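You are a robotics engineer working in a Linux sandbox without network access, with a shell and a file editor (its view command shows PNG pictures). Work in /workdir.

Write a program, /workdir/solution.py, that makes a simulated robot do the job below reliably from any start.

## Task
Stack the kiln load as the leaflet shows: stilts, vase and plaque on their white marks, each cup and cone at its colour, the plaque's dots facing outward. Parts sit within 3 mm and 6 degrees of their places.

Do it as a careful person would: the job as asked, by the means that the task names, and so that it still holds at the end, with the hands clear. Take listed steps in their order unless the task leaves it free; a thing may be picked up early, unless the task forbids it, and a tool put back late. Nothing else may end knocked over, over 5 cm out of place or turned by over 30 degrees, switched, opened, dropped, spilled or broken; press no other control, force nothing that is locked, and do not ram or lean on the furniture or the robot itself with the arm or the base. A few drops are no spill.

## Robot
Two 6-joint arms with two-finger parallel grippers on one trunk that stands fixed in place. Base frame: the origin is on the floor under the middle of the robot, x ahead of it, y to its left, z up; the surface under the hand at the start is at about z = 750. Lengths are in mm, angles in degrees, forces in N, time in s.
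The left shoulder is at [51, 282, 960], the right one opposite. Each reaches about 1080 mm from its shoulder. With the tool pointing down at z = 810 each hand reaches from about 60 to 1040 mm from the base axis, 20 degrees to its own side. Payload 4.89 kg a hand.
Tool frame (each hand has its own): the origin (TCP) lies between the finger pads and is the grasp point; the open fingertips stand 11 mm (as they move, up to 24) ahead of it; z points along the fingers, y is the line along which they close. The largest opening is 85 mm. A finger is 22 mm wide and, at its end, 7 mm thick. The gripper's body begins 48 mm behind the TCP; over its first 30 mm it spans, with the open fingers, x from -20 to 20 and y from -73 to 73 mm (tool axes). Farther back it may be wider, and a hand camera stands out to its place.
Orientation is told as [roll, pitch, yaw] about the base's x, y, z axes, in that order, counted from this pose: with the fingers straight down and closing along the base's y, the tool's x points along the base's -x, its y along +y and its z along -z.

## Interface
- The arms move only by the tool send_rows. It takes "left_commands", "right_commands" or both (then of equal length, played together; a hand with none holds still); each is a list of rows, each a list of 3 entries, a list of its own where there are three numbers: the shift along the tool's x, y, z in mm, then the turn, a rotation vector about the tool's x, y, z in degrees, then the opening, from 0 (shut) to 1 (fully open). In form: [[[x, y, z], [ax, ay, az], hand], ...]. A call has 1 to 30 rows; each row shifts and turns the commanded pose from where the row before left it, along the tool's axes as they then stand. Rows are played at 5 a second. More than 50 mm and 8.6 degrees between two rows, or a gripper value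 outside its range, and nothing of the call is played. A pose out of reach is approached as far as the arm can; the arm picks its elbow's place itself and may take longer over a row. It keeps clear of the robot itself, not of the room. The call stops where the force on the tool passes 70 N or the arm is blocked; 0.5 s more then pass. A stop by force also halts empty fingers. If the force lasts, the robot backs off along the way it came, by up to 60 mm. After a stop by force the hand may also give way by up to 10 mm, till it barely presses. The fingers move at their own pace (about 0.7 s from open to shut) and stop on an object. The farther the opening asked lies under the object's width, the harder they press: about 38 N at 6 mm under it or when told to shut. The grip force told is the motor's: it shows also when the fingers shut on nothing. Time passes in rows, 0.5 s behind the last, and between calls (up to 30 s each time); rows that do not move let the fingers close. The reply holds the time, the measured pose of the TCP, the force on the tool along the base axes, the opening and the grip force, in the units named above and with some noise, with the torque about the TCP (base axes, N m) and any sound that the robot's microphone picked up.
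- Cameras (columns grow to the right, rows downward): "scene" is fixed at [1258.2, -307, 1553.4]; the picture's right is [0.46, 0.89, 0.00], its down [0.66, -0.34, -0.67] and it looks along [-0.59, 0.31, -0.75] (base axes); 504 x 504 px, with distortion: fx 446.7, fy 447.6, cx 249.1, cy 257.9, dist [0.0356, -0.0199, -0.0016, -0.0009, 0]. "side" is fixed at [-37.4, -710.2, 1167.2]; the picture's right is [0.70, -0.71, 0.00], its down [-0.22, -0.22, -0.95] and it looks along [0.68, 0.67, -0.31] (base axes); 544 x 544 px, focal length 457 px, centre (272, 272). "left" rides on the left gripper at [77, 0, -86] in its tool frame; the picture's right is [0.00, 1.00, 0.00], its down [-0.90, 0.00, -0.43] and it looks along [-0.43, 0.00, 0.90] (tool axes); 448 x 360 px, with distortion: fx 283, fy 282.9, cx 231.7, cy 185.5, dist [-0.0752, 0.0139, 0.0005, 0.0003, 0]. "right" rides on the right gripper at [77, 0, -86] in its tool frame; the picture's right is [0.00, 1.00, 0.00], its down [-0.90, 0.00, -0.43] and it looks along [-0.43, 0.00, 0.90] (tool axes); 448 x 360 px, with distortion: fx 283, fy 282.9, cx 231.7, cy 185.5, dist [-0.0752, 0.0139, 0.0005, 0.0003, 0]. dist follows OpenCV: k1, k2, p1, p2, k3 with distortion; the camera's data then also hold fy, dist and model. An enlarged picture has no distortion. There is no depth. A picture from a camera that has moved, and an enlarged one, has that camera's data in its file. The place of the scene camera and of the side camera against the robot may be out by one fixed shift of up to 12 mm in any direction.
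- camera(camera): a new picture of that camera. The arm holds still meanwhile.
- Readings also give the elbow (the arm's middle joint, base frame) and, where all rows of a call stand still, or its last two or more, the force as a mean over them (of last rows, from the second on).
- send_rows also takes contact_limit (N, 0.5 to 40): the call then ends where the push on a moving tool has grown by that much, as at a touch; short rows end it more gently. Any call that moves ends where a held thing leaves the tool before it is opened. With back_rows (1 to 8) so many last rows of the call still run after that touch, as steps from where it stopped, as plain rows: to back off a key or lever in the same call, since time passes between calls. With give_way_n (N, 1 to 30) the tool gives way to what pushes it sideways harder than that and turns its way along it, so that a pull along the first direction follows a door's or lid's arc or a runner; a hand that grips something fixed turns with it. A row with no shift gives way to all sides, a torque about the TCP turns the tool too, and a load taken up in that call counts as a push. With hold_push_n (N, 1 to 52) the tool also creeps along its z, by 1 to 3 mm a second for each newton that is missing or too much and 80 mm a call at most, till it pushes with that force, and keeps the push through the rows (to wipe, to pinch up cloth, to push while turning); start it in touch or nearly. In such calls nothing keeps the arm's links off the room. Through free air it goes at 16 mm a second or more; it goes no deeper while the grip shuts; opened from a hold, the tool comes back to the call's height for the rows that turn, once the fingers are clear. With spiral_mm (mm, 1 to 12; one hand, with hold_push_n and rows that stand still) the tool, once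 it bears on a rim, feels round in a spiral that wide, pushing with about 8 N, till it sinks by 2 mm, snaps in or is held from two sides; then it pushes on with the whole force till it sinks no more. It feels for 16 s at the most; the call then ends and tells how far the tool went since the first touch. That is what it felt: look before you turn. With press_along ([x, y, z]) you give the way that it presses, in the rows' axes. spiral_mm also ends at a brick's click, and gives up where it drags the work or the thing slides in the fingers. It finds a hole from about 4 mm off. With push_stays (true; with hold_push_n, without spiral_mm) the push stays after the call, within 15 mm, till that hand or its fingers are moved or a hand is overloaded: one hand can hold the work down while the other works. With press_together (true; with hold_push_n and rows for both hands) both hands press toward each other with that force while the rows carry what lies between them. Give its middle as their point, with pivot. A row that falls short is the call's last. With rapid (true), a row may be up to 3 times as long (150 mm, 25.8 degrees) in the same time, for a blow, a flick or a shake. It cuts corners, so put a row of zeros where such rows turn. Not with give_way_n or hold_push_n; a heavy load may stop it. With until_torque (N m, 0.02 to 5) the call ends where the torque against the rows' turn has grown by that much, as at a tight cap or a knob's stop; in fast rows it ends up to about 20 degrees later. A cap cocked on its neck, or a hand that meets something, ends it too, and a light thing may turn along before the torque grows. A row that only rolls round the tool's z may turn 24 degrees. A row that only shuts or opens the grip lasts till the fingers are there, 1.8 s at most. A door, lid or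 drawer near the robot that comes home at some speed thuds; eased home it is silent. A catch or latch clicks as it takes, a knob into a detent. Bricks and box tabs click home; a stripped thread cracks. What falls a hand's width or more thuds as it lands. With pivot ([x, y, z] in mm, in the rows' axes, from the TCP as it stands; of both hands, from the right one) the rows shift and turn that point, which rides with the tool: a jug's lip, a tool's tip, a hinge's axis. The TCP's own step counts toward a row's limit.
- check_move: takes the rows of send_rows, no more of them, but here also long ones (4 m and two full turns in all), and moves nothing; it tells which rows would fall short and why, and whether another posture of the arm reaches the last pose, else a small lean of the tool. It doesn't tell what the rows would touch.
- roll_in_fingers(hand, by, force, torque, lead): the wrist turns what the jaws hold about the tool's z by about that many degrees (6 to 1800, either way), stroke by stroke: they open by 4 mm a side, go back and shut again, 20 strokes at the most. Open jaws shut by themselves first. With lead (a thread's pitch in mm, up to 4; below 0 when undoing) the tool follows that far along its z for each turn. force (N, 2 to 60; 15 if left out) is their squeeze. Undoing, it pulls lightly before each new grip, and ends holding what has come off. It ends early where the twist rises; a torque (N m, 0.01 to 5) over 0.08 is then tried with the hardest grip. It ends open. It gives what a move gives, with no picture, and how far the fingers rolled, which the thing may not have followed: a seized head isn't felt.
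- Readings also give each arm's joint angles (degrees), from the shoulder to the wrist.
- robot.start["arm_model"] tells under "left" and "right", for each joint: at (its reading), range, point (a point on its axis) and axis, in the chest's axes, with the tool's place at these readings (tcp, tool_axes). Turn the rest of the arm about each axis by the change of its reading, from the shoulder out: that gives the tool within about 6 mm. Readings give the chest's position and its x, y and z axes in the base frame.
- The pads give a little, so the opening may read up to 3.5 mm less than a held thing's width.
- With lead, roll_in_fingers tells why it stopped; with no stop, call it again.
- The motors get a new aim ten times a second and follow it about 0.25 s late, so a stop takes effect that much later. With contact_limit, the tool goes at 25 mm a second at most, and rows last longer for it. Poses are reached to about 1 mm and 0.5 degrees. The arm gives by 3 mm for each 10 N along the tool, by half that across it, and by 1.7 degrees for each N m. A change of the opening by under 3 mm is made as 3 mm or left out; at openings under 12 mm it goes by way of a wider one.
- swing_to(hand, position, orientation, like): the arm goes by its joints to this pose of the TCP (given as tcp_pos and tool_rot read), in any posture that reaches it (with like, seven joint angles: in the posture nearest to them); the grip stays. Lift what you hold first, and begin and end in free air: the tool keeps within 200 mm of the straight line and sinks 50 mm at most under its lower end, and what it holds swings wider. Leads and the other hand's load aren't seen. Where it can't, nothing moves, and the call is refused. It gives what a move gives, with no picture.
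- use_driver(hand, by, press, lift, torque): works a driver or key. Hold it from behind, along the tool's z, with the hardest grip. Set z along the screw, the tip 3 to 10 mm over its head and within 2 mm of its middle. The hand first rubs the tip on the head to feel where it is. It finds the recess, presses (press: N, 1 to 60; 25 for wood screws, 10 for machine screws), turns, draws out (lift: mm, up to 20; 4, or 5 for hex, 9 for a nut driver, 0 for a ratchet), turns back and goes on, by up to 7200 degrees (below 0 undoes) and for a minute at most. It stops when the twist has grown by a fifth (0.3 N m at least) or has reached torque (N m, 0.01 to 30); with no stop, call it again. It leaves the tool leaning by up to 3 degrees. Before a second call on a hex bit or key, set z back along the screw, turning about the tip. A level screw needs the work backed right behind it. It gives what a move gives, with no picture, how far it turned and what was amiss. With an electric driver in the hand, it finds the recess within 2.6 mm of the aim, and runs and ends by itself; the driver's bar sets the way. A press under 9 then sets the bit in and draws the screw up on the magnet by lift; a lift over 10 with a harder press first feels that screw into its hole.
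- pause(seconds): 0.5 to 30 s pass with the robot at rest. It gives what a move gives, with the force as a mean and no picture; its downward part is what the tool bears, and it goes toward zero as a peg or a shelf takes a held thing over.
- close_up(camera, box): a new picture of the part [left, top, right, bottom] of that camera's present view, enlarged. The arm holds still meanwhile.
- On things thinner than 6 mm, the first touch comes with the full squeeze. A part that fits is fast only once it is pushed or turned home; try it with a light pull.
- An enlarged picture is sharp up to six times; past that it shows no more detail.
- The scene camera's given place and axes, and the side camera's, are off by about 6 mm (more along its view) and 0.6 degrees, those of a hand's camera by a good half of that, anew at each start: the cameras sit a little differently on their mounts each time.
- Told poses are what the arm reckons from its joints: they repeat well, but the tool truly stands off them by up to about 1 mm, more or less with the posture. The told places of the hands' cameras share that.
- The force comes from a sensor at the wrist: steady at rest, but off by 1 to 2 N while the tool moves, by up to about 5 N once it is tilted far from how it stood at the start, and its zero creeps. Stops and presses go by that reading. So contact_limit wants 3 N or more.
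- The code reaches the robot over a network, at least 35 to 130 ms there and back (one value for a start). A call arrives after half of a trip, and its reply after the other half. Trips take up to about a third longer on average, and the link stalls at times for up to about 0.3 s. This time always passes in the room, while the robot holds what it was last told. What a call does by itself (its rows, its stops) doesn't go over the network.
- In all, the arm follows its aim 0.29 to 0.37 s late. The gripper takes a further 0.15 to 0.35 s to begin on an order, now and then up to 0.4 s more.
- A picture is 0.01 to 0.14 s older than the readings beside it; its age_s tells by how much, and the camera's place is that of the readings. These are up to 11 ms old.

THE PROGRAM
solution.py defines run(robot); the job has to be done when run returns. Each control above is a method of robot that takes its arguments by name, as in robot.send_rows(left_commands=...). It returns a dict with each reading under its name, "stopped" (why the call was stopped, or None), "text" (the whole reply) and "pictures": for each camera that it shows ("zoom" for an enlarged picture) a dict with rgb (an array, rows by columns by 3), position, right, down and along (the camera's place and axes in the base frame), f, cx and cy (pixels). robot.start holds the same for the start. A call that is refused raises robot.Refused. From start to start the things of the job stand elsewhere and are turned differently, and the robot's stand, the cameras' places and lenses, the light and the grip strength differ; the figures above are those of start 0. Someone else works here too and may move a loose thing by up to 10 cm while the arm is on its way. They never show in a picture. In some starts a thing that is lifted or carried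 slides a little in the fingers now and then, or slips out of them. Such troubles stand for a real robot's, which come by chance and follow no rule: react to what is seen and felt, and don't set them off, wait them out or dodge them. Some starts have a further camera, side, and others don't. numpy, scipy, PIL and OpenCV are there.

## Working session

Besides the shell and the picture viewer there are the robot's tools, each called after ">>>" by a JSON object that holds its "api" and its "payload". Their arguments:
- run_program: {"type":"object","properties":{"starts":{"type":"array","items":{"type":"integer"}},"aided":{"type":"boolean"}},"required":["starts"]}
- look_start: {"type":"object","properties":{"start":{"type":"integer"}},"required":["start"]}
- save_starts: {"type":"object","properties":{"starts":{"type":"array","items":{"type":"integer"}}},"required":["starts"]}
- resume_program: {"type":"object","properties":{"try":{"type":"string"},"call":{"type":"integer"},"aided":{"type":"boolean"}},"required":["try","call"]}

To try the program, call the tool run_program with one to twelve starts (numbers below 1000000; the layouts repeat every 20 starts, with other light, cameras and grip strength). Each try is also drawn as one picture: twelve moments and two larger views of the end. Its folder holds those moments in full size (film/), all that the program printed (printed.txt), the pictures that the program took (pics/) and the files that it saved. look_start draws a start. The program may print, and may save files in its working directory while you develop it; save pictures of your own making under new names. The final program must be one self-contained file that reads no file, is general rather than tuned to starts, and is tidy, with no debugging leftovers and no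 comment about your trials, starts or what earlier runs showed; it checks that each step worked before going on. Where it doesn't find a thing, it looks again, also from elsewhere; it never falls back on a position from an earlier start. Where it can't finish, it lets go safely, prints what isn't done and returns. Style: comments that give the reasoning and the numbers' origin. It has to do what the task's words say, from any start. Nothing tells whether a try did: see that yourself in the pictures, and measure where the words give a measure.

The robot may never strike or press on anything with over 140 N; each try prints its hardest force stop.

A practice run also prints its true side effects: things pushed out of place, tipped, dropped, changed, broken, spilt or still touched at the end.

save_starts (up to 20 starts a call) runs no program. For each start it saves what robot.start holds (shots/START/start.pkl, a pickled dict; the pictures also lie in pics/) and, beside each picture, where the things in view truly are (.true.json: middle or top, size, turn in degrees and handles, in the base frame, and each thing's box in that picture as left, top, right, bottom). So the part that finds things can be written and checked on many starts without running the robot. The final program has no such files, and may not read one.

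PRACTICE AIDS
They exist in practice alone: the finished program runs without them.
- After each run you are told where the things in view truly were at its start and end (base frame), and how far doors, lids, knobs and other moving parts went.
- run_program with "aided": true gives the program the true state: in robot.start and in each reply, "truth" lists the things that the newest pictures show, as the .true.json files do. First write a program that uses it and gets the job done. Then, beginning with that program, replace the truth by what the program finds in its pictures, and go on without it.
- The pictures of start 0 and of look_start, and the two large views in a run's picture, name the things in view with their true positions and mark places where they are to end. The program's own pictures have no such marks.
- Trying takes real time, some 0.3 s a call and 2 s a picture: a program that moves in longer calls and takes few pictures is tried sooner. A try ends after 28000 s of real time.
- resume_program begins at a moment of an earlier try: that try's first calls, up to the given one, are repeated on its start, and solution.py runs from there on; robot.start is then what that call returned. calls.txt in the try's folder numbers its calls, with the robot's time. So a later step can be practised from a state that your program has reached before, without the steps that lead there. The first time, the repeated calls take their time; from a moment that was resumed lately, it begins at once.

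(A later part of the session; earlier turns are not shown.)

>>> {"api": "run_program", "payload": {"starts": [500,501,502,503,504,505,506,507,508,509,510,511], "aided": false}}

```text
start 500: the program ran to its end; ended at 810 s after 438 calls; force stops 0; side effects: none; picture: runs/041_start500/film.png
truly, at the start (base frame, mm): tall kiln prop middle [533.0, 204.0, 801.0], turned -91.0 degrees; tall kiln prop middle [499.0, -78.0, 801.0], turned -7.0 degrees; tall kiln prop middle [574.0, 331.0, 801.0], turned 33.0 degrees; short kiln prop middle [841.0, 11.0, 793.0], turned 65.0 degrees; short kiln prop middle [518.0, -183.0, 793.0], turned -19.0 degrees; short kiln prop middle [480.0, -22.0, 793.0], turned 107.0 degrees; kiln stilt middle [543.0, 67.0, 759.0], turned 21.0 degrees; unfired pink cup middle [592.0, 403.0, 773.0], turned 108.0 degrees; kiln stilt middle [645.0, 233.0, 759.0], turned 106.0 degrees; unfired blue cup middle [759.0, 401.0, 773.0], turned -38.0 degrees; kiln shelf middle [810.0, 231.0, 776.0], turned -96.0 degrees; kiln cover middle [828.0, -263.0, 776.0], turned -87.0 degrees; unfired green vase middle [486.0, -255.0, 776.0], turned -177.0 degrees; cone plaque middle [652.0, -164.0, 758.0], turned -121.0 degrees; yellow witness cone middle [542.0, -332.0, 777.0], turned -129.0 degrees; pink witness cone middle [685.0, -273.0, 781.0], turned -88.0 degrees
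truly, at the end (base frame, mm): tall kiln prop middle [651.0, 80.0, 820.0], turned -106.0 degrees; tall kiln prop middle [752.0, 0.0, 820.0], turned 24.0 degrees; tall kiln prop middle [650.0, -79.0, 820.0], turned 49.0 degrees; short kiln prop middle [752.0, 0.0, 907.0], turned 50.0 degrees; short kiln prop middle [650.0, -80.0, 907.0], turned 11.0 degrees; short kiln prop middle [650.0, 80.0, 907.0], turned 137.0 degrees; kiln stilt middle [700.0, 43.0, 779.0], turned 30.0 degrees; unfired pink cup middle [700.0, 42.0, 811.0], turned 63.0 degrees; kiln stilt middle [699.0, -44.0, 779.0], turned 150.0 degrees; unfired blue cup middle [700.0, -43.0, 811.0], turned -38.0 degrees; kiln shelf middle [699.0, 0.0, 859.0], turned -90.0 degrees; kiln cover middle [700.0, 0.0, 938.0], turned -90.0 degrees; unfired green vase middle [732.0, 68.0, 890.0], turned -87.0 degrees; cone plaque middle [654.0, 1.0, 872.0], turned -90.0 degrees; yellow witness cone middle [655.0, 31.0, 897.0], turned -92.0 degrees; pink witness cone middle [651.0, -1.0, 897.0], turned 150.0 degrees
Looking again, because the plaque is not where it was.
The load is stacked.

start 501: the program ran to its end; ended at 768 s after 405 calls; force stops 0; side effects: none; picture: runs/041_start501/film.png
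truly, at the start (base frame, mm): tall kiln prop middle [548.0, 297.0, 801.0], turned -35.0 degrees; tall kiln prop middle [524.0, 409.0, 801.0], turned -30.0 degrees; tall kiln prop middle [333.0, 435.0, 801.0], turned -167.0 degrees; short kiln prop middle [470.0, -332.0, 793.0], turned -2.0 degrees; short kiln prop middle [458.0, -97.0, 793.0], turned 42.0 degrees; short kiln prop middle [426.0, 63.0, 793.0], turned -54.0 degrees; kiln stilt middle [669.0, 258.0, 759.0], turned -140.0 degrees; unfired pink cup middle [437.0, 460.0, 773.0], turned 15.0 degrees; kiln stilt middle [491.0, 213.0, 759.0], turned 68.0 degrees; unfired blue cup middle [740.0, 540.0, 773.0], turned -11.0 degrees; kiln shelf middle [773.0, 329.0, 776.0], turned -88.0 degrees; kiln cover middle [740.0, -141.0, 776.0], turned -86.0 degrees; unfired green vase middle [650.0, -370.0, 776.0], turned 71.0 degrees; cone plaque middle [523.0, -73.0, 758.0], turned -71.0 degrees; yellow witness cone middle [726.0, -346.0, 777.0], turned 170.0 degrees; pink witness cone middle [600.0, -166.0, 781.0], turned -74.0 degrees
truly, at the end (base frame, mm): tall kiln prop middle [703.0, 100.0, 820.0], turned -34.0 degrees; tall kiln prop middle [600.0, 179.0, 820.0], turned -60.0 degrees; tall kiln prop middle [600.0, 20.0, 820.0], turned 178.0 degrees; short kiln prop middle [600.0, 20.0, 907.0], turned 43.0 degrees; short kiln prop middle [601.0, 180.0, 907.0], turned 89.0 degrees; short kiln prop middle [703.0, 100.0, 907.0], turned -39.0 degrees; kiln stilt middle [651.0, 143.0, 779.0], turned -90.0 degrees; unfired pink cup middle [650.0, 143.0, 811.0], turned -15.0 degrees; kiln stilt middle [650.0, 57.0, 779.0], turned 30.0 degrees; unfired blue cup middle [650.0, 57.0, 811.0], turned -41.0 degrees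; kiln shelf middle [651.0, 100.0, 859.0], turned -90.0 degrees; kiln cover middle [651.0, 101.0, 938.0], turned -90.0 degrees; unfired green vase middle [683.0, 169.0, 890.0], turned 115.0 degrees; cone plaque middle [605.0, 100.0, 872.0], turned -90.0 degrees; yellow witness cone middle [606.0, 130.0, 897.0], turned -90.0 degrees; pink witness cone middle [606.0, 100.0, 897.0], turned -90.0 degrees
The load is stacked.

start 502: the program ran to its end; ended at 758 s after 401 calls; force stops 0; side effects: none; picture: runs/041_start502/film.png
truly, at the start (base frame, mm): tall kiln prop middle [569.0, 116.0, 801.0], turned 17.0 degrees; tall kiln prop middle [515.0, -98.0, 801.0], turned -136.0 degrees; tall kiln prop middle [569.0, 171.0, 801.0], turned -147.0 degrees; short kiln prop middle [592.0, -370.0, 793.0], turned 161.0 degrees; short kiln prop middle [536.0, -253.0, 793.0], turned 126.0 degrees; short kiln prop middle [863.0, -407.0, 793.0], turned 68.0 degrees; kiln stilt middle [661.0, 197.0, 759.0], turned -53.0 degrees; unfired pink cup middle [465.0, 290.0, 773.0], turned 156.0 degrees; kiln stilt middle [631.0, 327.0, 759.0], turned -76.0 degrees; unfired blue cup middle [639.0, 411.0, 773.0], turned -180.0 degrees; kiln shelf middle [829.0, 274.0, 776.0], turned -95.0 degrees; kiln cover middle [816.0, -236.0, 776.0], turned -89.0 degrees; unfired green vase middle [497.0, -334.0, 776.0], turned -64.0 degrees; cone plaque middle [650.0, -173.0, 758.0], turned -90.0 degrees; yellow witness cone middle [736.0, -413.0, 777.0], turned -133.0 degrees; pink witness cone middle [584.0, -315.0, 777.0], turned -118.0 degrees
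truly, at the end (base frame, mm): tall kiln prop middle [752.0, 0.0, 820.0], turned 77.0 degrees; tall kiln prop middle [651.0, -80.0, 820.0], turned -135.0 degrees; tall kiln prop middle [650.0, 80.0, 820.0], turned -162.0 degrees; short kiln prop middle [650.0, 79.0, 907.0], turned -154.0 degrees; short kiln prop middle [752.0, 0.0, 907.0], turned 141.0 degrees; short kiln prop middle [651.0, -80.0, 907.0], turned 114.0 degrees; kiln stilt middle [700.0, 43.0, 779.0], turned -90.0 degrees; unfired pink cup middle [700.0, 42.0, 811.0], turned 141.0 degrees; kiln stilt middle [700.0, -43.0, 779.0], turned -90.0 degrees; unfired blue cup middle [700.0, -43.0, 811.0], turned 165.0 degrees; kiln shelf middle [701.0, -1.0, 859.0], turned -90.0 degrees; kiln cover middle [700.0, -1.0, 938.0], turned -90.0 degrees; unfired green vase middle [733.0, 68.0, 890.0], turned -33.0 degrees; cone plaque middle [655.0, 0.0, 872.0], turned -88.0 degrees; yellow witness cone middle [654.0, 30.0, 897.0], turned -89.0 degrees; pink witness cone middle [652.0, 1.0, 897.0], turned 32.0 degrees
The load is stacked.

start 503: the program ran to its end; ended at 897 s after 487 calls; force stops 0; side effects: none; picture: runs/041_start503/film.png
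truly, at the start (base frame, mm): tall kiln prop middle [593.0, -125.0, 801.0], turned -42.0 degrees; tall kiln prop middle [907.0, 90.0, 801.0], turned 47.0 degrees; tall kiln prop middle [674.0, 159.0, 801.0], turned -119.0 degrees; short kiln prop middle [653.0, -2.0, 793.0], turned -146.0 degrees; short kiln prop middle [972.0, -409.0, 793.0], turned -64.0 degrees; short kiln prop middle [792.0, -449.0, 793.0], turned 134.0 degrees; kiln stilt middle [754.0, 163.0, 759.0], turned 92.0 degrees; unfired pink cup middle [536.0, 262.0, 773.0], turned -18.0 degrees; kiln stilt middle [772.0, 236.0, 759.0], turned 10.0 degrees; unfired blue cup middle [704.0, 309.0, 773.0], turned -168.0 degrees; kiln shelf middle [914.0, 255.0, 776.0], turned -76.0 degrees; kiln cover middle [918.0, -236.0, 776.0], turned -86.0 degrees; unfired green vase middle [527.0, -274.0, 776.0], turned 9.0 degrees; cone plaque middle [765.0, -191.0, 758.0], turned 75.0 degrees; yellow witness cone middle [655.0, -413.0, 777.0], turned -130.0 degrees; pink witness cone middle [694.0, -139.0, 777.0], turned -9.0 degrees
truly, at the end (base frame, mm): tall kiln prop middle [750.0, -81.0, 820.0], turned -38.0 degrees; tall kiln prop middle [852.0, 0.0, 820.0], turned 47.0 degrees; tall kiln prop middle [750.0, 79.0, 820.0], turned -119.0 degrees; short kiln prop middle [853.0, 0.0, 907.0], turned -161.0 degrees; short kiln prop middle [750.0, -80.0, 907.0], turned -19.0 degrees; short kiln prop middle [751.0, 80.0, 907.0], turned -153.0 degrees; kiln stilt middle [800.0, 43.0, 779.0], turned 30.0 degrees; unfired pink cup middle [800.0, 43.0, 811.0], turned -33.0 degrees; kiln stilt middle [800.0, -43.0, 779.0], turned 30.0 degrees; unfired blue cup middle [800.0, -43.0, 811.0], turned 162.0 degrees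; kiln shelf middle [800.0, 0.0, 859.0], turned -90.0 degrees; kiln cover middle [800.0, -1.0, 938.0], turned -90.0 degrees; unfired green vase middle [832.0, 67.0, 890.0], turned 39.0 degrees; cone plaque middle [754.0, 0.0, 872.0], turned -90.0 degrees; yellow witness cone middle [755.0, 30.0, 897.0], turned -92.0 degrees; pink witness cone middle [752.0, 2.0, 897.0], turned 30.0 degrees
Looking again, because the right arm was stopped: stopped in row 5 (right hand): the held thing left the tool; the commanded pose is now the measured one.
The load is stacked.

start 504: the program ran to its end; ended at 784 s after 430 calls; force stops 0; side effects: none; picture: runs/041_start504/film.png
truly, at the start (base frame, mm): tall kiln prop middle [756.0, -78.0, 801.0], turned 163.0 degrees; tall kiln prop middle [404.0, 146.0, 801.0], turned 180.0 degrees; tall kiln prop middle [455.0, 108.0, 801.0], turned 119.0 degrees; short kiln prop middle [557.0, -162.0, 793.0], turned 56.0 degrees; short kiln prop middle [534.0, 0.0, 793.0], turned 82.0 degrees; short kiln prop middle [402.0, 15.0, 793.0], turned 33.0 degrees; kiln stilt middle [620.0, 176.0, 759.0], turned 141.0 degrees; unfired pink cup middle [462.0, 336.0, 773.0], turned -52.0 degrees; kiln stilt middle [547.0, 217.0, 759.0], turned -179.0 degrees; unfired blue cup middle [640.0, 404.0, 773.0], turned 107.0 degrees; kiln shelf middle [780.0, 260.0, 776.0], turned -91.0 degrees; kiln cover middle [759.0, -277.0, 776.0], turned -93.0 degrees; unfired green vase middle [466.0, -396.0, 776.0], turned -138.0 degrees; cone plaque middle [640.0, -205.0, 758.0], turned -105.0 degrees; yellow witness cone middle [530.0, -450.0, 777.0], turned 69.0 degrees; pink witness cone middle [567.0, -313.0, 781.0],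 turned -89.0 degrees
truly, at the end (base frame, mm): tall kiln prop middle [702.0, 0.0, 820.0], turned 148.0 degrees; tall kiln prop middle [600.0, -80.0, 820.0], turned 150.0 degrees; tall kiln prop middle [601.0, 80.0, 820.0], turned 119.0 degrees; short kiln prop middle [600.0, -80.0, 907.0], turned 86.0 degrees; short kiln prop middle [702.0, -1.0, 907.0], turned 68.0 degrees; short kiln prop middle [601.0, 79.0, 907.0], turned 18.0 degrees; kiln stilt middle [650.0, 43.0, 779.0], turned 150.0 degrees; unfired pink cup middle [649.0, 43.0, 811.0], turned -67.0 degrees; kiln stilt middle [650.0, -43.0, 779.0], turned 150.0 degrees; unfired blue cup middle [650.0, -42.0, 811.0], turned 103.0 degrees; kiln shelf middle [650.0, 0.0, 859.0], turned -90.0 degrees; kiln cover middle [650.0, 0.0, 938.0], turned -90.0 degrees; unfired green vase middle [682.0, 67.0, 890.0], turned -93.0 degrees; cone plaque middle [605.0, 0.0, 872.0], turned -90.0 degrees; yellow witness cone middle [601.0, 28.0, 897.0], turned 150.0 degrees; pink witness cone middle [605.0, -1.0, 897.0], turned -89.0 degrees
The load is stacked.

start 505: the program ran to its end; ended at 817 s after 446 calls; force stops 0; side effects: none; picture: runs/041_start505/film.png
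truly, at the start (base frame, mm): tall kiln prop middle [538.0, -83.0, 801.0], turned -144.0 degrees; tall kiln prop middle [739.0, 485.0, 801.0], turned 7.0 degrees; tall kiln prop middle [542.0, 99.0, 801.0], turned -4.0 degrees; short kiln prop middle [474.0, 123.0, 793.0], turned -95.0 degrees; short kiln prop middle [715.0, -299.0, 793.0], turned -2.0 degrees; short kiln prop middle [345.0, -7.0, 793.0], turned -2.0 degrees; kiln stilt middle [455.0, 201.0, 759.0], turned -156.0 degrees; unfired pink cup middle [492.0, 342.0, 773.0], turned 152.0 degrees; kiln stilt middle [610.0, 408.0, 759.0], turned 58.0 degrees; unfired blue cup middle [508.0, 502.0, 773.0], turned 42.0 degrees; kiln shelf middle [765.0, 329.0, 776.0], turned -89.0 degrees; kiln cover middle [770.0, -141.0, 776.0], turned -95.0 degrees; unfired green vase middle [539.0, -252.0, 776.0], turned -90.0 degrees; cone plaque middle [632.0, -107.0, 758.0], turned -107.0 degrees; yellow witness cone middle [586.0, -341.0, 777.0], turned -129.0 degrees; pink witness cone middle [465.0, -56.0, 777.0], turned -146.0 degrees
truly, at the end (base frame, mm): tall kiln prop middle [600.0, 180.0, 820.0], turned -129.0 degrees; tall kiln prop middle [600.0, 19.0, 820.0], turned 7.0 degrees; tall kiln prop middle [702.0, 100.0, 820.0], turned 11.0 degrees; short kiln prop middle [703.0, 100.0, 907.0], turned -94.0 degrees; short kiln prop middle [601.0, 20.0, 907.0], turned 43.0 degrees; short kiln prop middle [601.0, 179.0, 907.0], turned 27.0 degrees; kiln stilt middle [650.0, 143.0, 779.0], turned 150.0 degrees; unfired pink cup middle [650.0, 143.0, 811.0], turned 137.0 degrees; kiln stilt middle [650.0, 56.0, 779.0], turned 30.0 degrees; unfired blue cup middle [649.0, 57.0, 811.0], turned -3.0 degrees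; kiln shelf middle [650.0, 100.0, 859.0], turned -90.0 degrees; kiln cover middle [650.0, 100.0, 938.0], turned -90.0 degrees; unfired green vase middle [682.0, 169.0, 890.0], turned -57.0 degrees; cone plaque middle [604.0, 99.0, 872.0], turned -89.0 degrees; yellow witness cone middle [604.0, 129.0, 897.0], turned -90.0 degrees; pink witness cone middle [605.0, 99.0, 897.0], turned -88.0 degrees
Looking again, because the vase is not where it was.
The load is stacked.

start 506: the program ran to its end; ended at 850 s after 445 calls; force stops 0; side effects: none; picture: runs/041_start506/film.png
truly, at the start (base frame, mm): tall kiln prop middle [844.0, -33.0, 801.0], turned -55.0 degrees; tall kiln prop middle [439.0, 155.0, 801.0], turned -119.0 degrees; tall kiln prop middle [574.0, -163.0, 801.0], turned -103.0 degrees; short kiln prop middle [499.0, -17.0, 793.0], turned 120.0 degrees; short kiln prop middle [487.0, -322.0, 793.0], turned 175.0 degrees; short kiln prop middle [497.0, -127.0, 793.0], turned 12.0 degrees; kiln stilt middle [662.0, 154.0, 759.0], turned 106.0 degrees; unfired pink cup middle [493.0, 413.0, 773.0], turned -6.0 degrees; kiln stilt middle [548.0, 112.0, 759.0], turned 61.0 degrees; unfired blue cup middle [715.0, 416.0, 773.0], turned -3.0 degrees; kiln shelf middle [836.0, 261.0, 776.0], turned -92.0 degrees; kiln cover middle [806.0, -218.0, 776.0], turned -90.0 degrees; unfired green vase middle [746.0, -442.0, 776.0], turned -66.0 degrees; cone plaque middle [668.0, -163.0, 758.0], turned -84.0 degrees; yellow witness cone middle [739.0, -377.0, 777.0], turned -6.0 degrees; pink witness cone middle [623.0, -271.0, 777.0], turned -84.0 degrees
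truly, at the end (base frame, mm): tall kiln prop middle [753.0, 0.0, 820.0], turned -70.0 degrees; tall kiln prop middle [650.0, 80.0, 820.0], turned -119.0 degrees; tall kiln prop middle [651.0, -80.0, 820.0], turned -103.0 degrees; short kiln prop middle [752.0, 0.0, 907.0], turned 135.0 degrees; short kiln prop middle [650.0, -80.0, 907.0], turned -140.0 degrees; short kiln prop middle [650.0, 80.0, 907.0], turned 57.0 degrees; kiln stilt middle [700.0, 43.0, 779.0], turned 30.0 degrees; unfired pink cup middle [700.0, 43.0, 811.0], turned -36.0 degrees; kiln stilt middle [700.0, -43.0, 779.0], turned 30.0 degrees; unfired blue cup middle [701.0, -43.0, 811.0], turned -3.0 degrees; kiln shelf middle [700.0, 0.0, 859.0], turned -90.0 degrees; kiln cover middle [700.0, -1.0, 938.0], turned -90.0 degrees; unfired green vase middle [733.0, 68.0, 890.0], turned -22.0 degrees; cone plaque middle [654.0, 0.0, 872.0], turned -90.0 degrees; yellow witness cone middle [651.0, 32.0, 897.0], turned 30.0 degrees; pink witness cone middle [651.0, 2.0, 897.0], turned 31.0 degrees
Looking again, because the vase is not where it was.
The load is stacked.

start 507: the program ran to its end; ended at 720 s after 401 calls; force stops 0; side effects: none; picture: runs/041_start507/film.png
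truly, at the start (base frame, mm): tall kiln prop middle [855.0, 33.0, 801.0], turned -148.0 degrees; tall kiln prop middle [515.0, 91.0, 801.0], turned 53.0 degrees; tall kiln prop middle [513.0, 183.0, 801.0], turned -166.0 degrees; short kiln prop middle [530.0, -183.0, 793.0], turned -148.0 degrees; short kiln prop middle [569.0, 26.0, 793.0], turned 45.0 degrees; short kiln prop middle [503.0, -116.0, 793.0], turned 53.0 degrees; kiln stilt middle [686.0, 174.0, 759.0], turned 54.0 degrees; unfired pink cup middle [446.0, 419.0, 773.0], turned -34.0 degrees; kiln stilt middle [680.0, 256.0, 759.0], turned 157.0 degrees; unfired blue cup middle [601.0, 270.0, 773.0], turned 10.0 degrees; kiln shelf middle [805.0, 232.0, 776.0], turned -90.0 degrees; kiln cover middle [824.0, -235.0, 776.0], turned -90.0 degrees; unfired green vase middle [590.0, -290.0, 776.0], turned -154.0 degrees; cone plaque middle [688.0, -176.0, 758.0], turned -91.0 degrees; yellow witness cone middle [660.0, -447.0, 777.0], turned -8.0 degrees; pink witness cone middle [640.0, -208.0, 777.0], turned 32.0 degrees
truly, at the end (base frame, mm): tall kiln prop middle [752.0, 0.0, 820.0], turned -133.0 degrees; tall kiln prop middle [650.0, 79.0, 820.0], turned 53.0 degrees; tall kiln prop middle [650.0, -80.0, 820.0], turned -136.0 degrees; short kiln prop middle [650.0, -80.0, 907.0], turned -118.0 degrees; short kiln prop middle [752.0, 0.0, 907.0], turned 60.0 degrees; short kiln prop middle [650.0, 80.0, 907.0], turned 38.0 degrees; kiln stilt middle [699.0, 43.0, 779.0], turned 30.0 degrees; unfired pink cup middle [700.0, 43.0, 811.0], turned -64.0 degrees; kiln stilt middle [700.0, -43.0, 779.0], turned 150.0 degrees; unfired blue cup middle [700.0, -43.0, 811.0], turned -20.0 degrees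; kiln shelf middle [700.0, 0.0, 859.0], turned -90.0 degrees; kiln cover middle [700.0, 1.0, 938.0], turned -90.0 degrees; unfired green vase middle [732.0, 68.0, 890.0], turned -64.0 degrees; cone plaque middle [654.0, 0.0, 872.0], turned -89.0 degrees; yellow witness cone middle [650.0, 31.0, 897.0], turned 30.0 degrees; pink witness cone middle [655.0, 0.0, 897.0], turned -89.0 degrees
The load is stacked.

start 508: the program ran to its end; ended at 769 s after 401 calls; force stops 0; side effects: none; picture: runs/041_start508/film.png
truly, at the start (base frame, mm): tall kiln prop middle [551.0, 257.0, 801.0], turned 143.0 degrees; tall kiln prop middle [475.0, -58.0, 801.0], turned -68.0 degrees; tall kiln prop middle [871.0, 55.0, 801.0], turned 29.0 degrees; short kiln prop middle [878.0, -74.0, 793.0], turned 102.0 degrees; short kiln prop middle [582.0, -193.0, 793.0], turned -10.0 degrees; short kiln prop middle [549.0, -330.0, 793.0], turned -39.0 degrees; kiln stilt middle [646.0, 149.0, 759.0], turned 80.0 degrees; unfired pink cup middle [504.0, 359.0, 773.0], turned -176.0 degrees; kiln stilt middle [702.0, 271.0, 759.0], turned 109.0 degrees; unfired blue cup middle [767.0, 400.0, 773.0], turned 105.0 degrees; kiln shelf middle [826.0, 223.0, 776.0], turned -95.0 degrees; kiln cover middle [823.0, -238.0, 776.0], turned -87.0 degrees; unfired green vase middle [722.0, -423.0, 776.0], turned 22.0 degrees; cone plaque middle [703.0, -204.0, 758.0], turned -92.0 degrees; yellow witness cone middle [719.0, -322.0, 777.0], turned 135.0 degrees; pink witness cone middle [657.0, -165.0, 777.0], turned -11.0 degrees
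truly, at the end (base frame, mm): tall kiln prop middle [650.0, 79.0, 820.0], turned 128.0 degrees; tall kiln prop middle [650.0, -80.0, 820.0], turned -67.0 degrees; tall kiln prop middle [751.0, 0.0, 820.0], turned 29.0 degrees; short kiln prop middle [752.0, 0.0, 907.0], turned 117.0 degrees; short kiln prop middle [651.0, 79.0, 907.0], turned 19.0 degrees; short kiln prop middle [651.0, -81.0, 907.0], turned 6.0 degrees; kiln stilt middle [700.0, 43.0, 779.0], turned 30.0 degrees; unfired pink cup middle [700.0, 43.0, 811.0], turned 168.0 degrees; kiln stilt middle [700.0, -43.0, 779.0], turned 30.0 degrees; unfired blue cup middle [700.0, -43.0, 811.0], turned 75.0 degrees; kiln shelf middle [700.0, 0.0, 859.0], turned -90.0 degrees; kiln cover middle [700.0, -1.0, 938.0], turned -90.0 degrees; unfired green vase middle [732.0, 67.0, 890.0], turned 67.0 degrees; cone plaque middle [654.0, -1.0, 872.0], turned -90.0 degrees; yellow witness cone middle [651.0, 27.0, 897.0], turned 150.0 degrees; pink witness cone middle [651.0, 2.0, 897.0], turned 31.0 degrees
The load is stacked.

start 509: the program ran to its end; ended at 749 s after 400 calls; force stops 0; side effects: none; picture: runs/041_start509/film.png
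truly, at the start (base frame, mm): tall kiln prop middle [758.0, 406.0, 801.0], turned -107.0 degrees; tall kiln prop middle [893.0, 29.0, 801.0], turned 22.0 degrees; tall kiln prop middle [524.0, 303.0, 801.0], turned -143.0 degrees; short kiln prop middle [779.0, -445.0, 793.0], turned 103.0 degrees; short kiln prop middle [559.0, -193.0, 793.0], turned -41.0 degrees; short kiln prop middle [615.0, -15.0, 793.0], turned 66.0 degrees; kiln stilt middle [738.0, 153.0, 759.0], turned -25.0 degrees; unfired pink cup middle [660.0, 212.0, 773.0], turned -177.0 degrees; kiln stilt middle [748.0, 246.0, 759.0], turned -101.0 degrees; unfired blue cup middle [741.0, 336.0, 773.0], turned 59.0 degrees; kiln shelf middle [874.0, 271.0, 776.0], turned -85.0 degrees; kiln cover middle [866.0, -231.0, 776.0], turned -94.0 degrees; unfired green vase middle [620.0, -408.0, 776.0], turned -166.0 degrees; cone plaque middle [642.0, -179.0, 758.0], turned 157.0 degrees; yellow witness cone middle [868.0, -401.0, 777.0], turned 151.0 degrees; pink witness cone middle [660.0, -278.0, 777.0], turned -3.0 degrees
truly, at the end (base frame, mm): tall kiln prop middle [701.0, -80.0, 820.0], turned -107.0 degrees; tall kiln prop middle [803.0, 0.0, 820.0], turned 22.0 degrees; tall kiln prop middle [700.0, 79.0, 820.0], turned -158.0 degrees; short kiln prop middle [700.0, -81.0, 907.0], turned 148.0 degrees; short kiln prop middle [701.0, 80.0, 907.0], turned 4.0 degrees; short kiln prop middle [802.0, 0.0, 907.0], turned 80.0 degrees; kiln stilt middle [750.0, 42.0, 779.0], turned -90.0 degrees; unfired pink cup middle [750.0, 43.0, 811.0], turned 168.0 degrees; kiln stilt middle [750.0, -43.0, 779.0], turned 150.0 degrees; unfired blue cup middle [750.0, -43.0, 811.0], turned -1.0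 degrees; kiln shelf middle [750.0, 0.0, 859.0], turned -90.0 degrees; kiln cover middle [750.0, 0.0, 938.0], turned -90.0 degrees; unfired green vase middle [782.0, 68.0, 890.0], turned -121.0 degrees; cone plaque middle [704.0, -1.0, 872.0], turned -90.0 degrees; yellow witness cone middle [700.0, 28.0, 897.0], turned 149.0 degrees; pink witness cone middle [701.0, 1.0, 897.0], turned 31.0 degrees
The load is stacked.

start 510: the program ran to its end; ended at 966 s after 491 calls; force stops 0; side effects: none; picture: runs/041_start510/film.png
truly, at the start (base frame, mm): tall kiln prop middle [552.0, 203.0, 801.0], turned -147.0 degrees; tall kiln prop middle [805.0, 152.0, 801.0], turned 129.0 degrees; tall kiln prop middle [639.0, 452.0, 801.0], turned 57.0 degrees; short kiln prop middle [555.0, -318.0, 793.0], turned 5.0 degrees; short kiln prop middle [477.0, 11.0, 793.0], turned -84.0 degrees; short kiln prop middle [498.0, -157.0, 793.0], turned 144.0 degrees; kiln stilt middle [669.0, 275.0, 759.0], turned 87.0 degrees; unfired pink cup middle [409.0, 388.0, 773.0], turned -22.0 degrees; kiln stilt middle [577.0, 355.0, 759.0], turned 98.0 degrees; unfired blue cup middle [760.0, 558.0, 773.0], turned 80.0 degrees; kiln shelf middle [832.0, 324.0, 776.0], turned -86.0 degrees; kiln cover middle [805.0, -135.0, 776.0], turned -90.0 degrees; unfired green vase middle [559.0, -227.0, 776.0], turned -63.0 degrees; cone plaque middle [557.0, 33.0, 758.0], turned 2.0 degrees; yellow witness cone middle [611.0, -298.0, 777.0], turned -166.0 degrees; pink witness cone middle [713.0, -169.0, 754.0], turned -141.0 degrees
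truly, at the end (base frame, mm): tall kiln prop middle [650.0, 179.0, 820.0], turned -162.0 degrees; tall kiln prop middle [751.0, 101.0, 820.0], turned 129.0 degrees; tall kiln prop middle [650.0, 20.0, 820.0], turned 57.0 degrees; short kiln prop middle [650.0, 19.0, 907.0], turned 50.0 degrees; short kiln prop middle [752.0, 100.0, 907.0], turned -69.0 degrees; short kiln prop middle [650.0, 180.0, 907.0], turned 128.0 degrees; kiln stilt middle [700.0, 143.0, 779.0], turned 30.0 degrees; unfired pink cup middle [700.0, 143.0, 811.0], turned -38.0 degrees; kiln stilt middle [700.0, 57.0, 779.0], turned 30.0 degrees; unfired blue cup middle [701.0, 57.0, 811.0], turned 20.0 degrees; kiln shelf middle [700.0, 100.0, 859.0], turned -90.0 degrees; kiln cover middle [699.0, 100.0, 938.0], turned -90.0 degrees; unfired green vase middle [731.0, 168.0, 890.0], turned -33.0 degrees; cone plaque middle [655.0, 100.0, 872.0], turned -89.0 degrees; yellow witness cone middle [655.0, 130.0, 897.0], turned -86.0 degrees; pink witness cone middle [652.0, 101.0, 897.0], turned 29.0 degrees
Looking again, because the pink cup is not where it was.
The load is stacked.

start 511: the program ran to its end; ended at 777 s after 407 calls; force stops 0; side effects: none; picture: runs/041_start511/film.png
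truly, at the start (base frame, mm): tall kiln prop middle [633.0, 35.0, 801.0], turned 103.0 degrees; tall kiln prop middle [529.0, 71.0, 801.0], turned 123.0 degrees; tall kiln prop middle [892.0, 17.0, 801.0], turned -22.0 degrees; short kiln prop middle [589.0, 107.0, 793.0], turned 36.0 degrees; short kiln prop middle [573.0, -63.0, 793.0], turned -58.0 degrees; short kiln prop middle [652.0, -376.0, 793.0], turned 80.0 degrees; kiln stilt middle [754.0, 168.0, 759.0], turned 84.0 degrees; unfired pink cup middle [568.0, 365.0, 773.0], turned -108.0 degrees; kiln stilt middle [663.0, 221.0, 759.0], turned 117.0 degrees; unfired blue cup middle [763.0, 329.0, 773.0], turned 25.0 degrees; kiln shelf middle [883.0, 218.0, 776.0], turned -90.0 degrees; kiln cover middle [860.0, -263.0, 776.0], turned -103.0 degrees; unfired green vase middle [570.0, -278.0, 776.0], turned 161.0 degrees; cone plaque middle [596.0, -144.0, 758.0], turned -61.0 degrees; yellow witness cone middle [846.0, -434.0, 777.0], turned 22.0 degrees; pink witness cone middle [692.0, -195.0, 777.0], turned 82.0 degrees
truly, at the end (base frame, mm): tall kiln prop middle [700.0, 80.0, 820.0], turned 103.0 degrees; tall kiln prop middle [700.0, -80.0, 820.0], turned 109.0 degrees; tall kiln prop middle [802.0, 0.0, 820.0], turned -21.0 degrees; short kiln prop middle [700.0, 80.0, 907.0], turned 6.0 degrees; short kiln prop middle [803.0, 0.0, 907.0], turned -43.0 degrees; short kiln prop middle [700.0, -80.0, 907.0], turned 124.0 degrees; kiln stilt middle [750.0, 43.0, 779.0], turned 30.0 degrees; unfired pink cup middle [750.0, 43.0, 811.0], turned -123.0 degrees; kiln stilt middle [750.0, -43.0, 779.0], turned 150.0 degrees; unfired blue cup middle [750.0, -43.0, 811.0], turned -5.0 degrees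; kiln shelf middle [750.0, 0.0, 859.0], turned -90.0 degrees; kiln cover middle [751.0, 0.0, 938.0], turned -90.0 degrees; unfired green vase middle [782.0, 67.0, 890.0], turned -169.0 degrees; cone plaque middle [705.0, -1.0, 872.0], turned -90.0 degrees; yellow witness cone middle [702.0, 30.0, 897.0], turned 30.0 degrees; pink witness cone middle [702.0, -3.0, 897.0], turned 150.0 degrees
The load is stacked.
```

```bash
cd /workdir && ls runs/041_start500 runs/041_start500/film && ls runs/041_start500/pics | wc -l && cat tmp/ld.py | head -50; cat tmp/sum.py | head -70
```

```text
runs/041_start500:
calls.txt
film
film.png
pics
printed.txt
solution.py

runs/041_start500/film:
00_0s.png
01_27s.png
02_75s.png
03_122s.png
04_152s.png
05_195s.png
06_273s.png
07_340s.png
08_420s.png
09_525s.png
10_725s.png
11_810s.png
346
# load views from a run's pics folder (works for un-aided final runs)
import sys,glob,json,types,numpy as np,cv2
from PIL import Image
src=''.join(open(f).read() for f in sorted(glob.glob('/workdir/src/[0-9]*.py')))
def debug(*a): pass
exec(src)
np.set_printoptions(precision=2,suppress=True,linewidth=200)
class Cam:
    def __init__(s):
        s.offset=np.eye(4); s.mount=np.eye(4); s.reading=np.eye(4); s.wood=None
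        s.told_mount=pose(np.array([[0,1,0],[-0.9,0,-0.43],[-0.43,0,0.9]]).T/np.hypot(.9,.43)*np.array([np.hypot(.9,.43),1,1]),(77,0,-86))
def pics(run,first=0,count=12):
    out=[]
    for f in sorted(glob.glob(f'/workdir/runs/{run}/pics/*_zoom.png'),key=lambda f:int(f.split('/')[-1].split('_')[0]))[first:first+count]:
        p=json.load(open(f[:-3]+'json')); p['rgb']=np.array(Image.open(f).convert('RGB')); p['n']=int(f.split('/')[-1].split('_')[0]); out.append(p)
    return out
def sweep(run):
    P=pics(run); cams=[Cam(),Cam()]; V=[View(p,cams[i//6],85) for i,p in enumerate(P)]
    for k in (0,1): cams[k].wood=wood_chroma(V[6*k:6*k+6])
    return V
# usage: sum.py runno : summary of logs + true end errors
import sys,glob,pickle,re,numpy as np
def check(T):
    tall=[t for t in T if t['name'].startswith('tall')]
    best=None
    for sx in (650,700,750,800):
        for sy in (0,100):
            G={'tall':[(0,52,820.5),(-80,-50,820.5),(80,-50,820.5)],'short':[(0,52,907),(-80,-50,907),(80,-50,907)],'stilt':[(-43,0,779),(43,0,779)],'pink cup':[(-43,0,811)],'blue cup':[(43,0,811)],'shelf':[(0,0,859.5)],'cover':[(0,0,938.5)],'vase':[(-68,32,890)],'plaque':[(0,-46,872)],'yellow':[(-30,-48,897)],'pink wit':[(0,-48,897)]}
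            out=[]
            for t in T:
                k=[k for k in G if k in t['name']][0]; c=np.array(t['centre'])
                if 'wit' in t['name']:
                    a=np.radians(t['yaw']+90); c=c-2.33*np.array([np.cos(a),np.sin(a),0])
                e=min(np.linalg.norm(c-(sx+y,sy-x,z)) for x,y,z in G[k])
                per={'stilt':120,'yellow':120,'pink wit':120,'shelf':360,'cover':360,'plaque':360}.get(k)
                a=abs((t['yaw']+90+per/2)%per-per/2) if per else 0
                out.append((e,max(a,t['tilt']),k))
            s=sum(min(o[0],30) for o in out)
            if best is None or s<best[0]: best=s,out
    out=best[1]; w=max(out); v=max(out,key=lambda o:o[1])
    bad=[f"{k}:{e:.0f}mm/{a:.0f}" for e,a,k in out if e>3 or a>6]
    return f"worst {w[2]} {w[0]:.1f}mm, {v[2]} {v[1]:.0f}deg "+('OK' if not bad else f'BAD({len(bad)}) '+' '.join(bad[:5]))
for d in sorted(glob.glob(f'/workdir/runs/{sys.argv[1]}_start*'),key=lambda d:int(d.split('start')[-1])):
    L=open(d+'/log.txt').read().splitlines()
    try: T=pickle.load(open(d+'/end.pkl','rb'))
    except Exception: T=[]
    print('==',d.split('/')[-1],L[-1],check(T) if T else '')
    name=''
    for i,l in enumerate(L):
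        m=re.match(r'\[\d+ \d+\] (stilt|\w+ cup|\w+ prop|shelf|vase|plaque|\w+ cone|cover)$',l)
        if m: name=m.group(1)
        show=any(k in l for k in ('TROUBLE','REPLY','stop:','Error','STILL','NOTE'))
        v=re.search(r'\[([-\d\. e]+)\]',l.split(']',1)[-1]) if ('in hand' in l or 'down t' in l) else None
        if v:
            v=np.abs(np.array(v.group(1).split(),float))
            if 'in hand' in l and (v[:3].max()>2.6 or v[3:].max()>3.5): show=True
            if 'down t' in l and (v[2]>2 or v[:2].max()>1.5 or v[3:5].max()>3): show=True
        q=re.search(r'q=([\d\.]+)',l)
        if q and float(q.group(1))<0.55: show=True
        o=re.search(r'(rests|inspected.*) off ([\d\.]+) spin ([\d\.]+)',l)
        if o and (float(o.group(2))>1.7 or float(o.group(3))>3.5): show=True
        if show: print('  ',name,'|',re.sub(' +',' ',l)[:int(sys.argv[2]) if len(sys.argv)>2 else 150])
```

View /workdir/runs/041_start510/film.png

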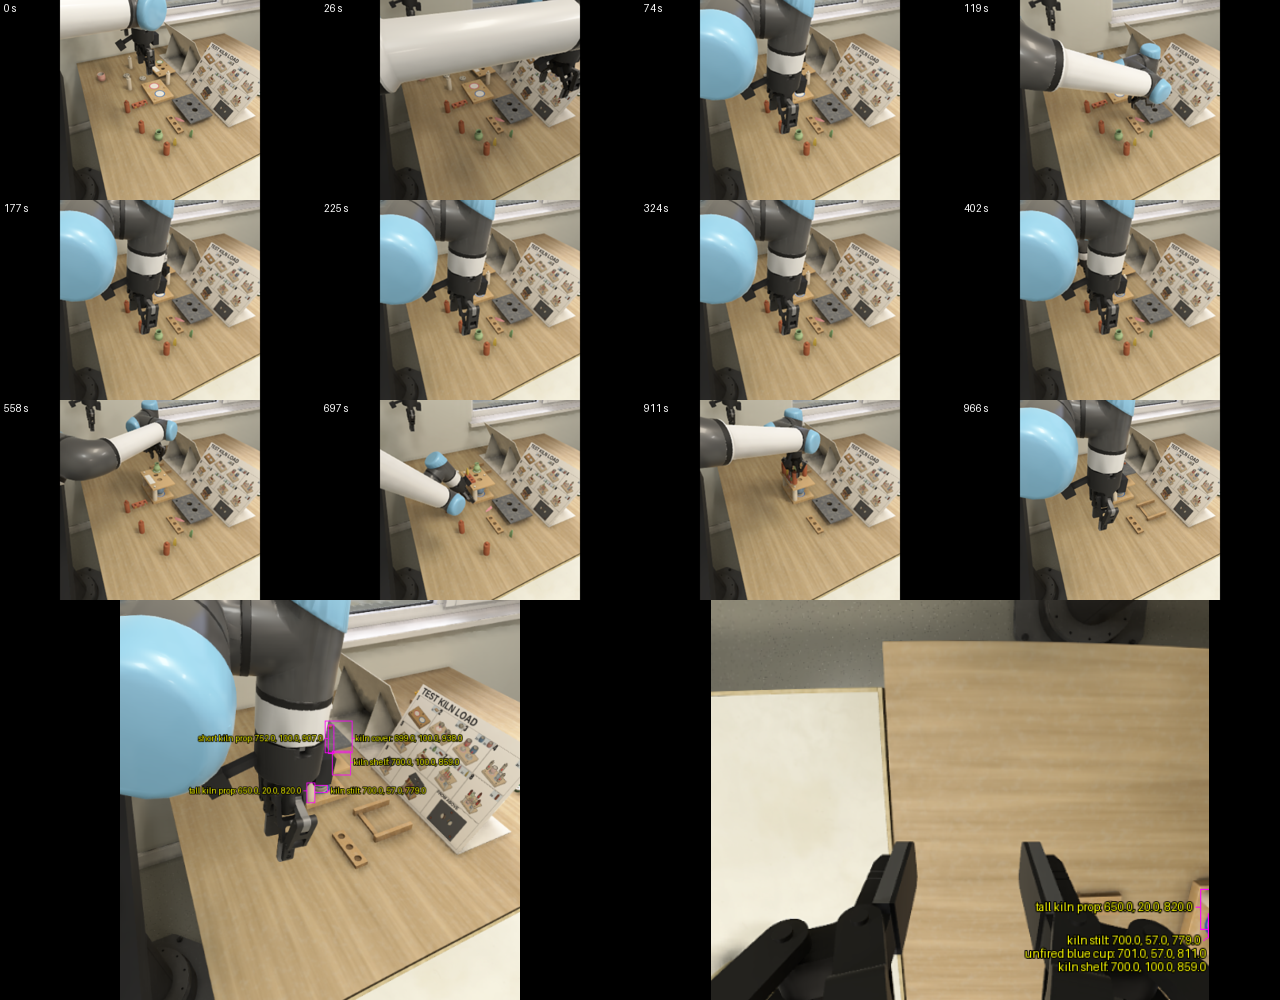

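```bash
cd /workdir && tail -32 runs/041_start510/calls.txt | cut -c1-140; ls runs/041_start510/pics | sort -n | tail -16; grep -n "def inspect" -A48 src/70_job.py
```

```text
460 910.5 s close_up
461 911.2 s close_up
462 912.9 s send_rows
463 916.0 s send_rows
464 917.6 s send_rows
465 918.7 s send_rows
466 920.4 s send_rows
467 920.4 s close_up
468 923.7 s send_rows
469 923.8 s close_up
470 927.1 s send_rows
471 927.2 s close_up
472 932.3 s send_rows
473 932.4 s close_up
474 937.3 s send_rows
475 937.4 s close_up
476 938.5 s send_rows
477 940.6 s send_rows
478 942.6 s send_rows
479 942.7 s close_up
480 946.6 s send_rows
481 946.7 s close_up
482 949.0 s send_rows
483 949.1 s close_up
484 951.7 s send_rows
485 956.0 s send_rows
486 956.0 s close_up
487 958.5 s send_rows
488 959.8 s send_rows
489 961.5 s send_rows
490 961.5 s close_up
491 966.3 s send_rows
520_zoom.json
520_zoom.png
522_zoom.json
522_zoom.png
524_zoom.json
524_zoom.png
528_zoom.json
528_zoom.png
530_zoom.json
530_zoom.png
532_zoom.json
532_zoom.png
535_zoom.json
535_zoom.png
540_zoom.json
540_zoom.png
533:    def inspect(self):
534-        """Check from three sides the placed parts that lie open; what is off counts as loose."""
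535-        table = self.table
536-        floor, places = table.floor(), table.open_places()
537-        if not places:
538-            return
539-        tier = moved(floor.at, box((-108, 108), (-78, 78), (0, 100)))
540-        views = self.circle_around(self.arms[1], tier, ((200, 0, -10), (200, 70, 0), (200, -70, 0)))
541-        for place in places:
542-            part = place.part
543-            play = 4, 4, 0, 0, 0, 0 if part.shape in ROUND else 5
544-            at, quality = fit(views, part.shape, part.at, play, table.bodies(part))
545-            if quality < 0.4 or place.base.at is None:
546-                debug(f"NOTE   inspected {part.name} q={quality:.2f}")
547-                part.miss()
548-                place.part = None
549-            else:
550-                debug(f"   inspected {part.name} q={quality:.2f} off %.1f spin %.1f" % place.error(at), (at - place.goal())[:2, 3])
551-                part.at = at
552-                place.part = part if part.shape in PLATES or place.accepts(at) else None
553-
554-    # ---- handling ----
555-
556-    def plan(self, part, goals):
557-        """The easiest (arm, grasp, goal, way out) from where a part is to some goals, or None."""
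558-        obstacles, way_out = self.table.obstacles(part), self.table.way_out(part)
559-        if way_out is None:
560-            return None
561-        ways = [(grasp.penalty + (180 - lean(part.at @ grasp.tool)) / 8, grasp)
562-                for grasp in grasps(part.shape) if not grasp.grounded or lean(part.at) > 60]
563-        ways.sort(key=lambda way: way[0])
564-        least, best, known = np.inf, None, {}
565-        for (floor, grasp), arm in itertools.product(ways, self.arms):
566-            if floor > least:
567-                break
568-            tool = part.at @ grasp.tool
569-            cost = grasp.penalty + effort(arm, tool, grasp.opening, obstacles, 60)
570-            if way_out.any() and cost < least:
571-                cost += effort(arm, shift(*way_out) @ tool, grasp.width, obstacles, 60) / 10
572-            if cost > least or cost == np.inf:
573-                continue
574-            cost += np.linalg.norm(untwist(inverse(arm.aim) @ tool)[3:]) / 120
575-            for goal in goals:
576-                key = arm, grasp.width, *(goal @ grasp.tool * (50, 50, 50, 1)).round().ravel()
577-                if key not in known:
578-                    known[key] = effort(arm, goal @ grasp.tool, grasp.width + 9, obstacles, 60)
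579-                if cost + known[key] < least:
580-                    least, best = cost + known[key], (arm, grasp, goal, way_out)
581-        debug(best and f"   plan {best[0].side} cost {least:.1f} lean {180 - lean(part.at @ best[1].tool):.0f}"
```

```bash
cd /workdir && grep -n "def run" -A60 src/70_job.py | head -120; cat > tmp/endpics.py <<'EOF'
import sys,glob,numpy as np,cv2
from PIL import Image,ImageDraw
run=sys.argv[1]; idx=[int(a) for a in sys.argv[2].split(',')]; w=int(sys.argv[3]) if len(sys.argv)>3 else 400
ims=[]
for d in sorted(glob.glob(f'/workdir/runs/{run}_start*'),key=lambda d:int(d.split('start')[-1])):
    F=sorted(glob.glob(d+'/pics/*_zoom.png'),key=lambda f:int(f.split('/')[-1].split('_')[0]))
    for i in idx:
        im=Image.open(F[i]).convert('RGB'); im=im.resize((w,w*im.height//im.width)); ImageDraw.Draw(im).text((4,4),d.split('start')[-1]+f' {i}',fill=(255,255,0)); ims.append(im)
cols=4; H=max(i.height for i in ims)
o=Image.new('RGB',(cols*w,H*((len(ims)+cols-1)//cols)))
for k,im in enumerate(ims): o.paste(im,(k%cols*w,k//cols*H))
o.save('/workdir/tmp/o.png')
EOF
python3 tmp/endpics.py 041 -1 400
```

```text
901:    def run(self):
902-        """Stack the load; give up after eight fresh looks that have brought it no further."""
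903-        fewest, looks = len(self.table.parts), 0
904-        while looks < 8:
905-            try:
906-                self.recover() if self.ready else self.set_up()
907-                self.stack()
908-                break
909-            except SETBACKS as trouble:
910-                debug(__import__("traceback").format_exc() if not isinstance(trouble, Trouble) else "")
911-                print(f"TROUBLE Looking again, because {trouble}.")
912-            left = len(self.table.loose())
913-            fewest, looks = min(left, fewest), 1 if left < fewest else looks + 1
914-        for finish in (self.let_go, *(functools.partial(self.park, arm) for arm in self.arms)):
915-            try:
916-                finish()
917-            except SETBACKS as trouble:
918-                print(f"While clearing away, {trouble}.")
919-        left = [part.name for part in self.table.loose()]
920-        print(f"Not in place: {', '.join(left)}." if left else "The load is stacked.")
921-
922-
923:def run(robot):
924-    Job(robot).run()
```

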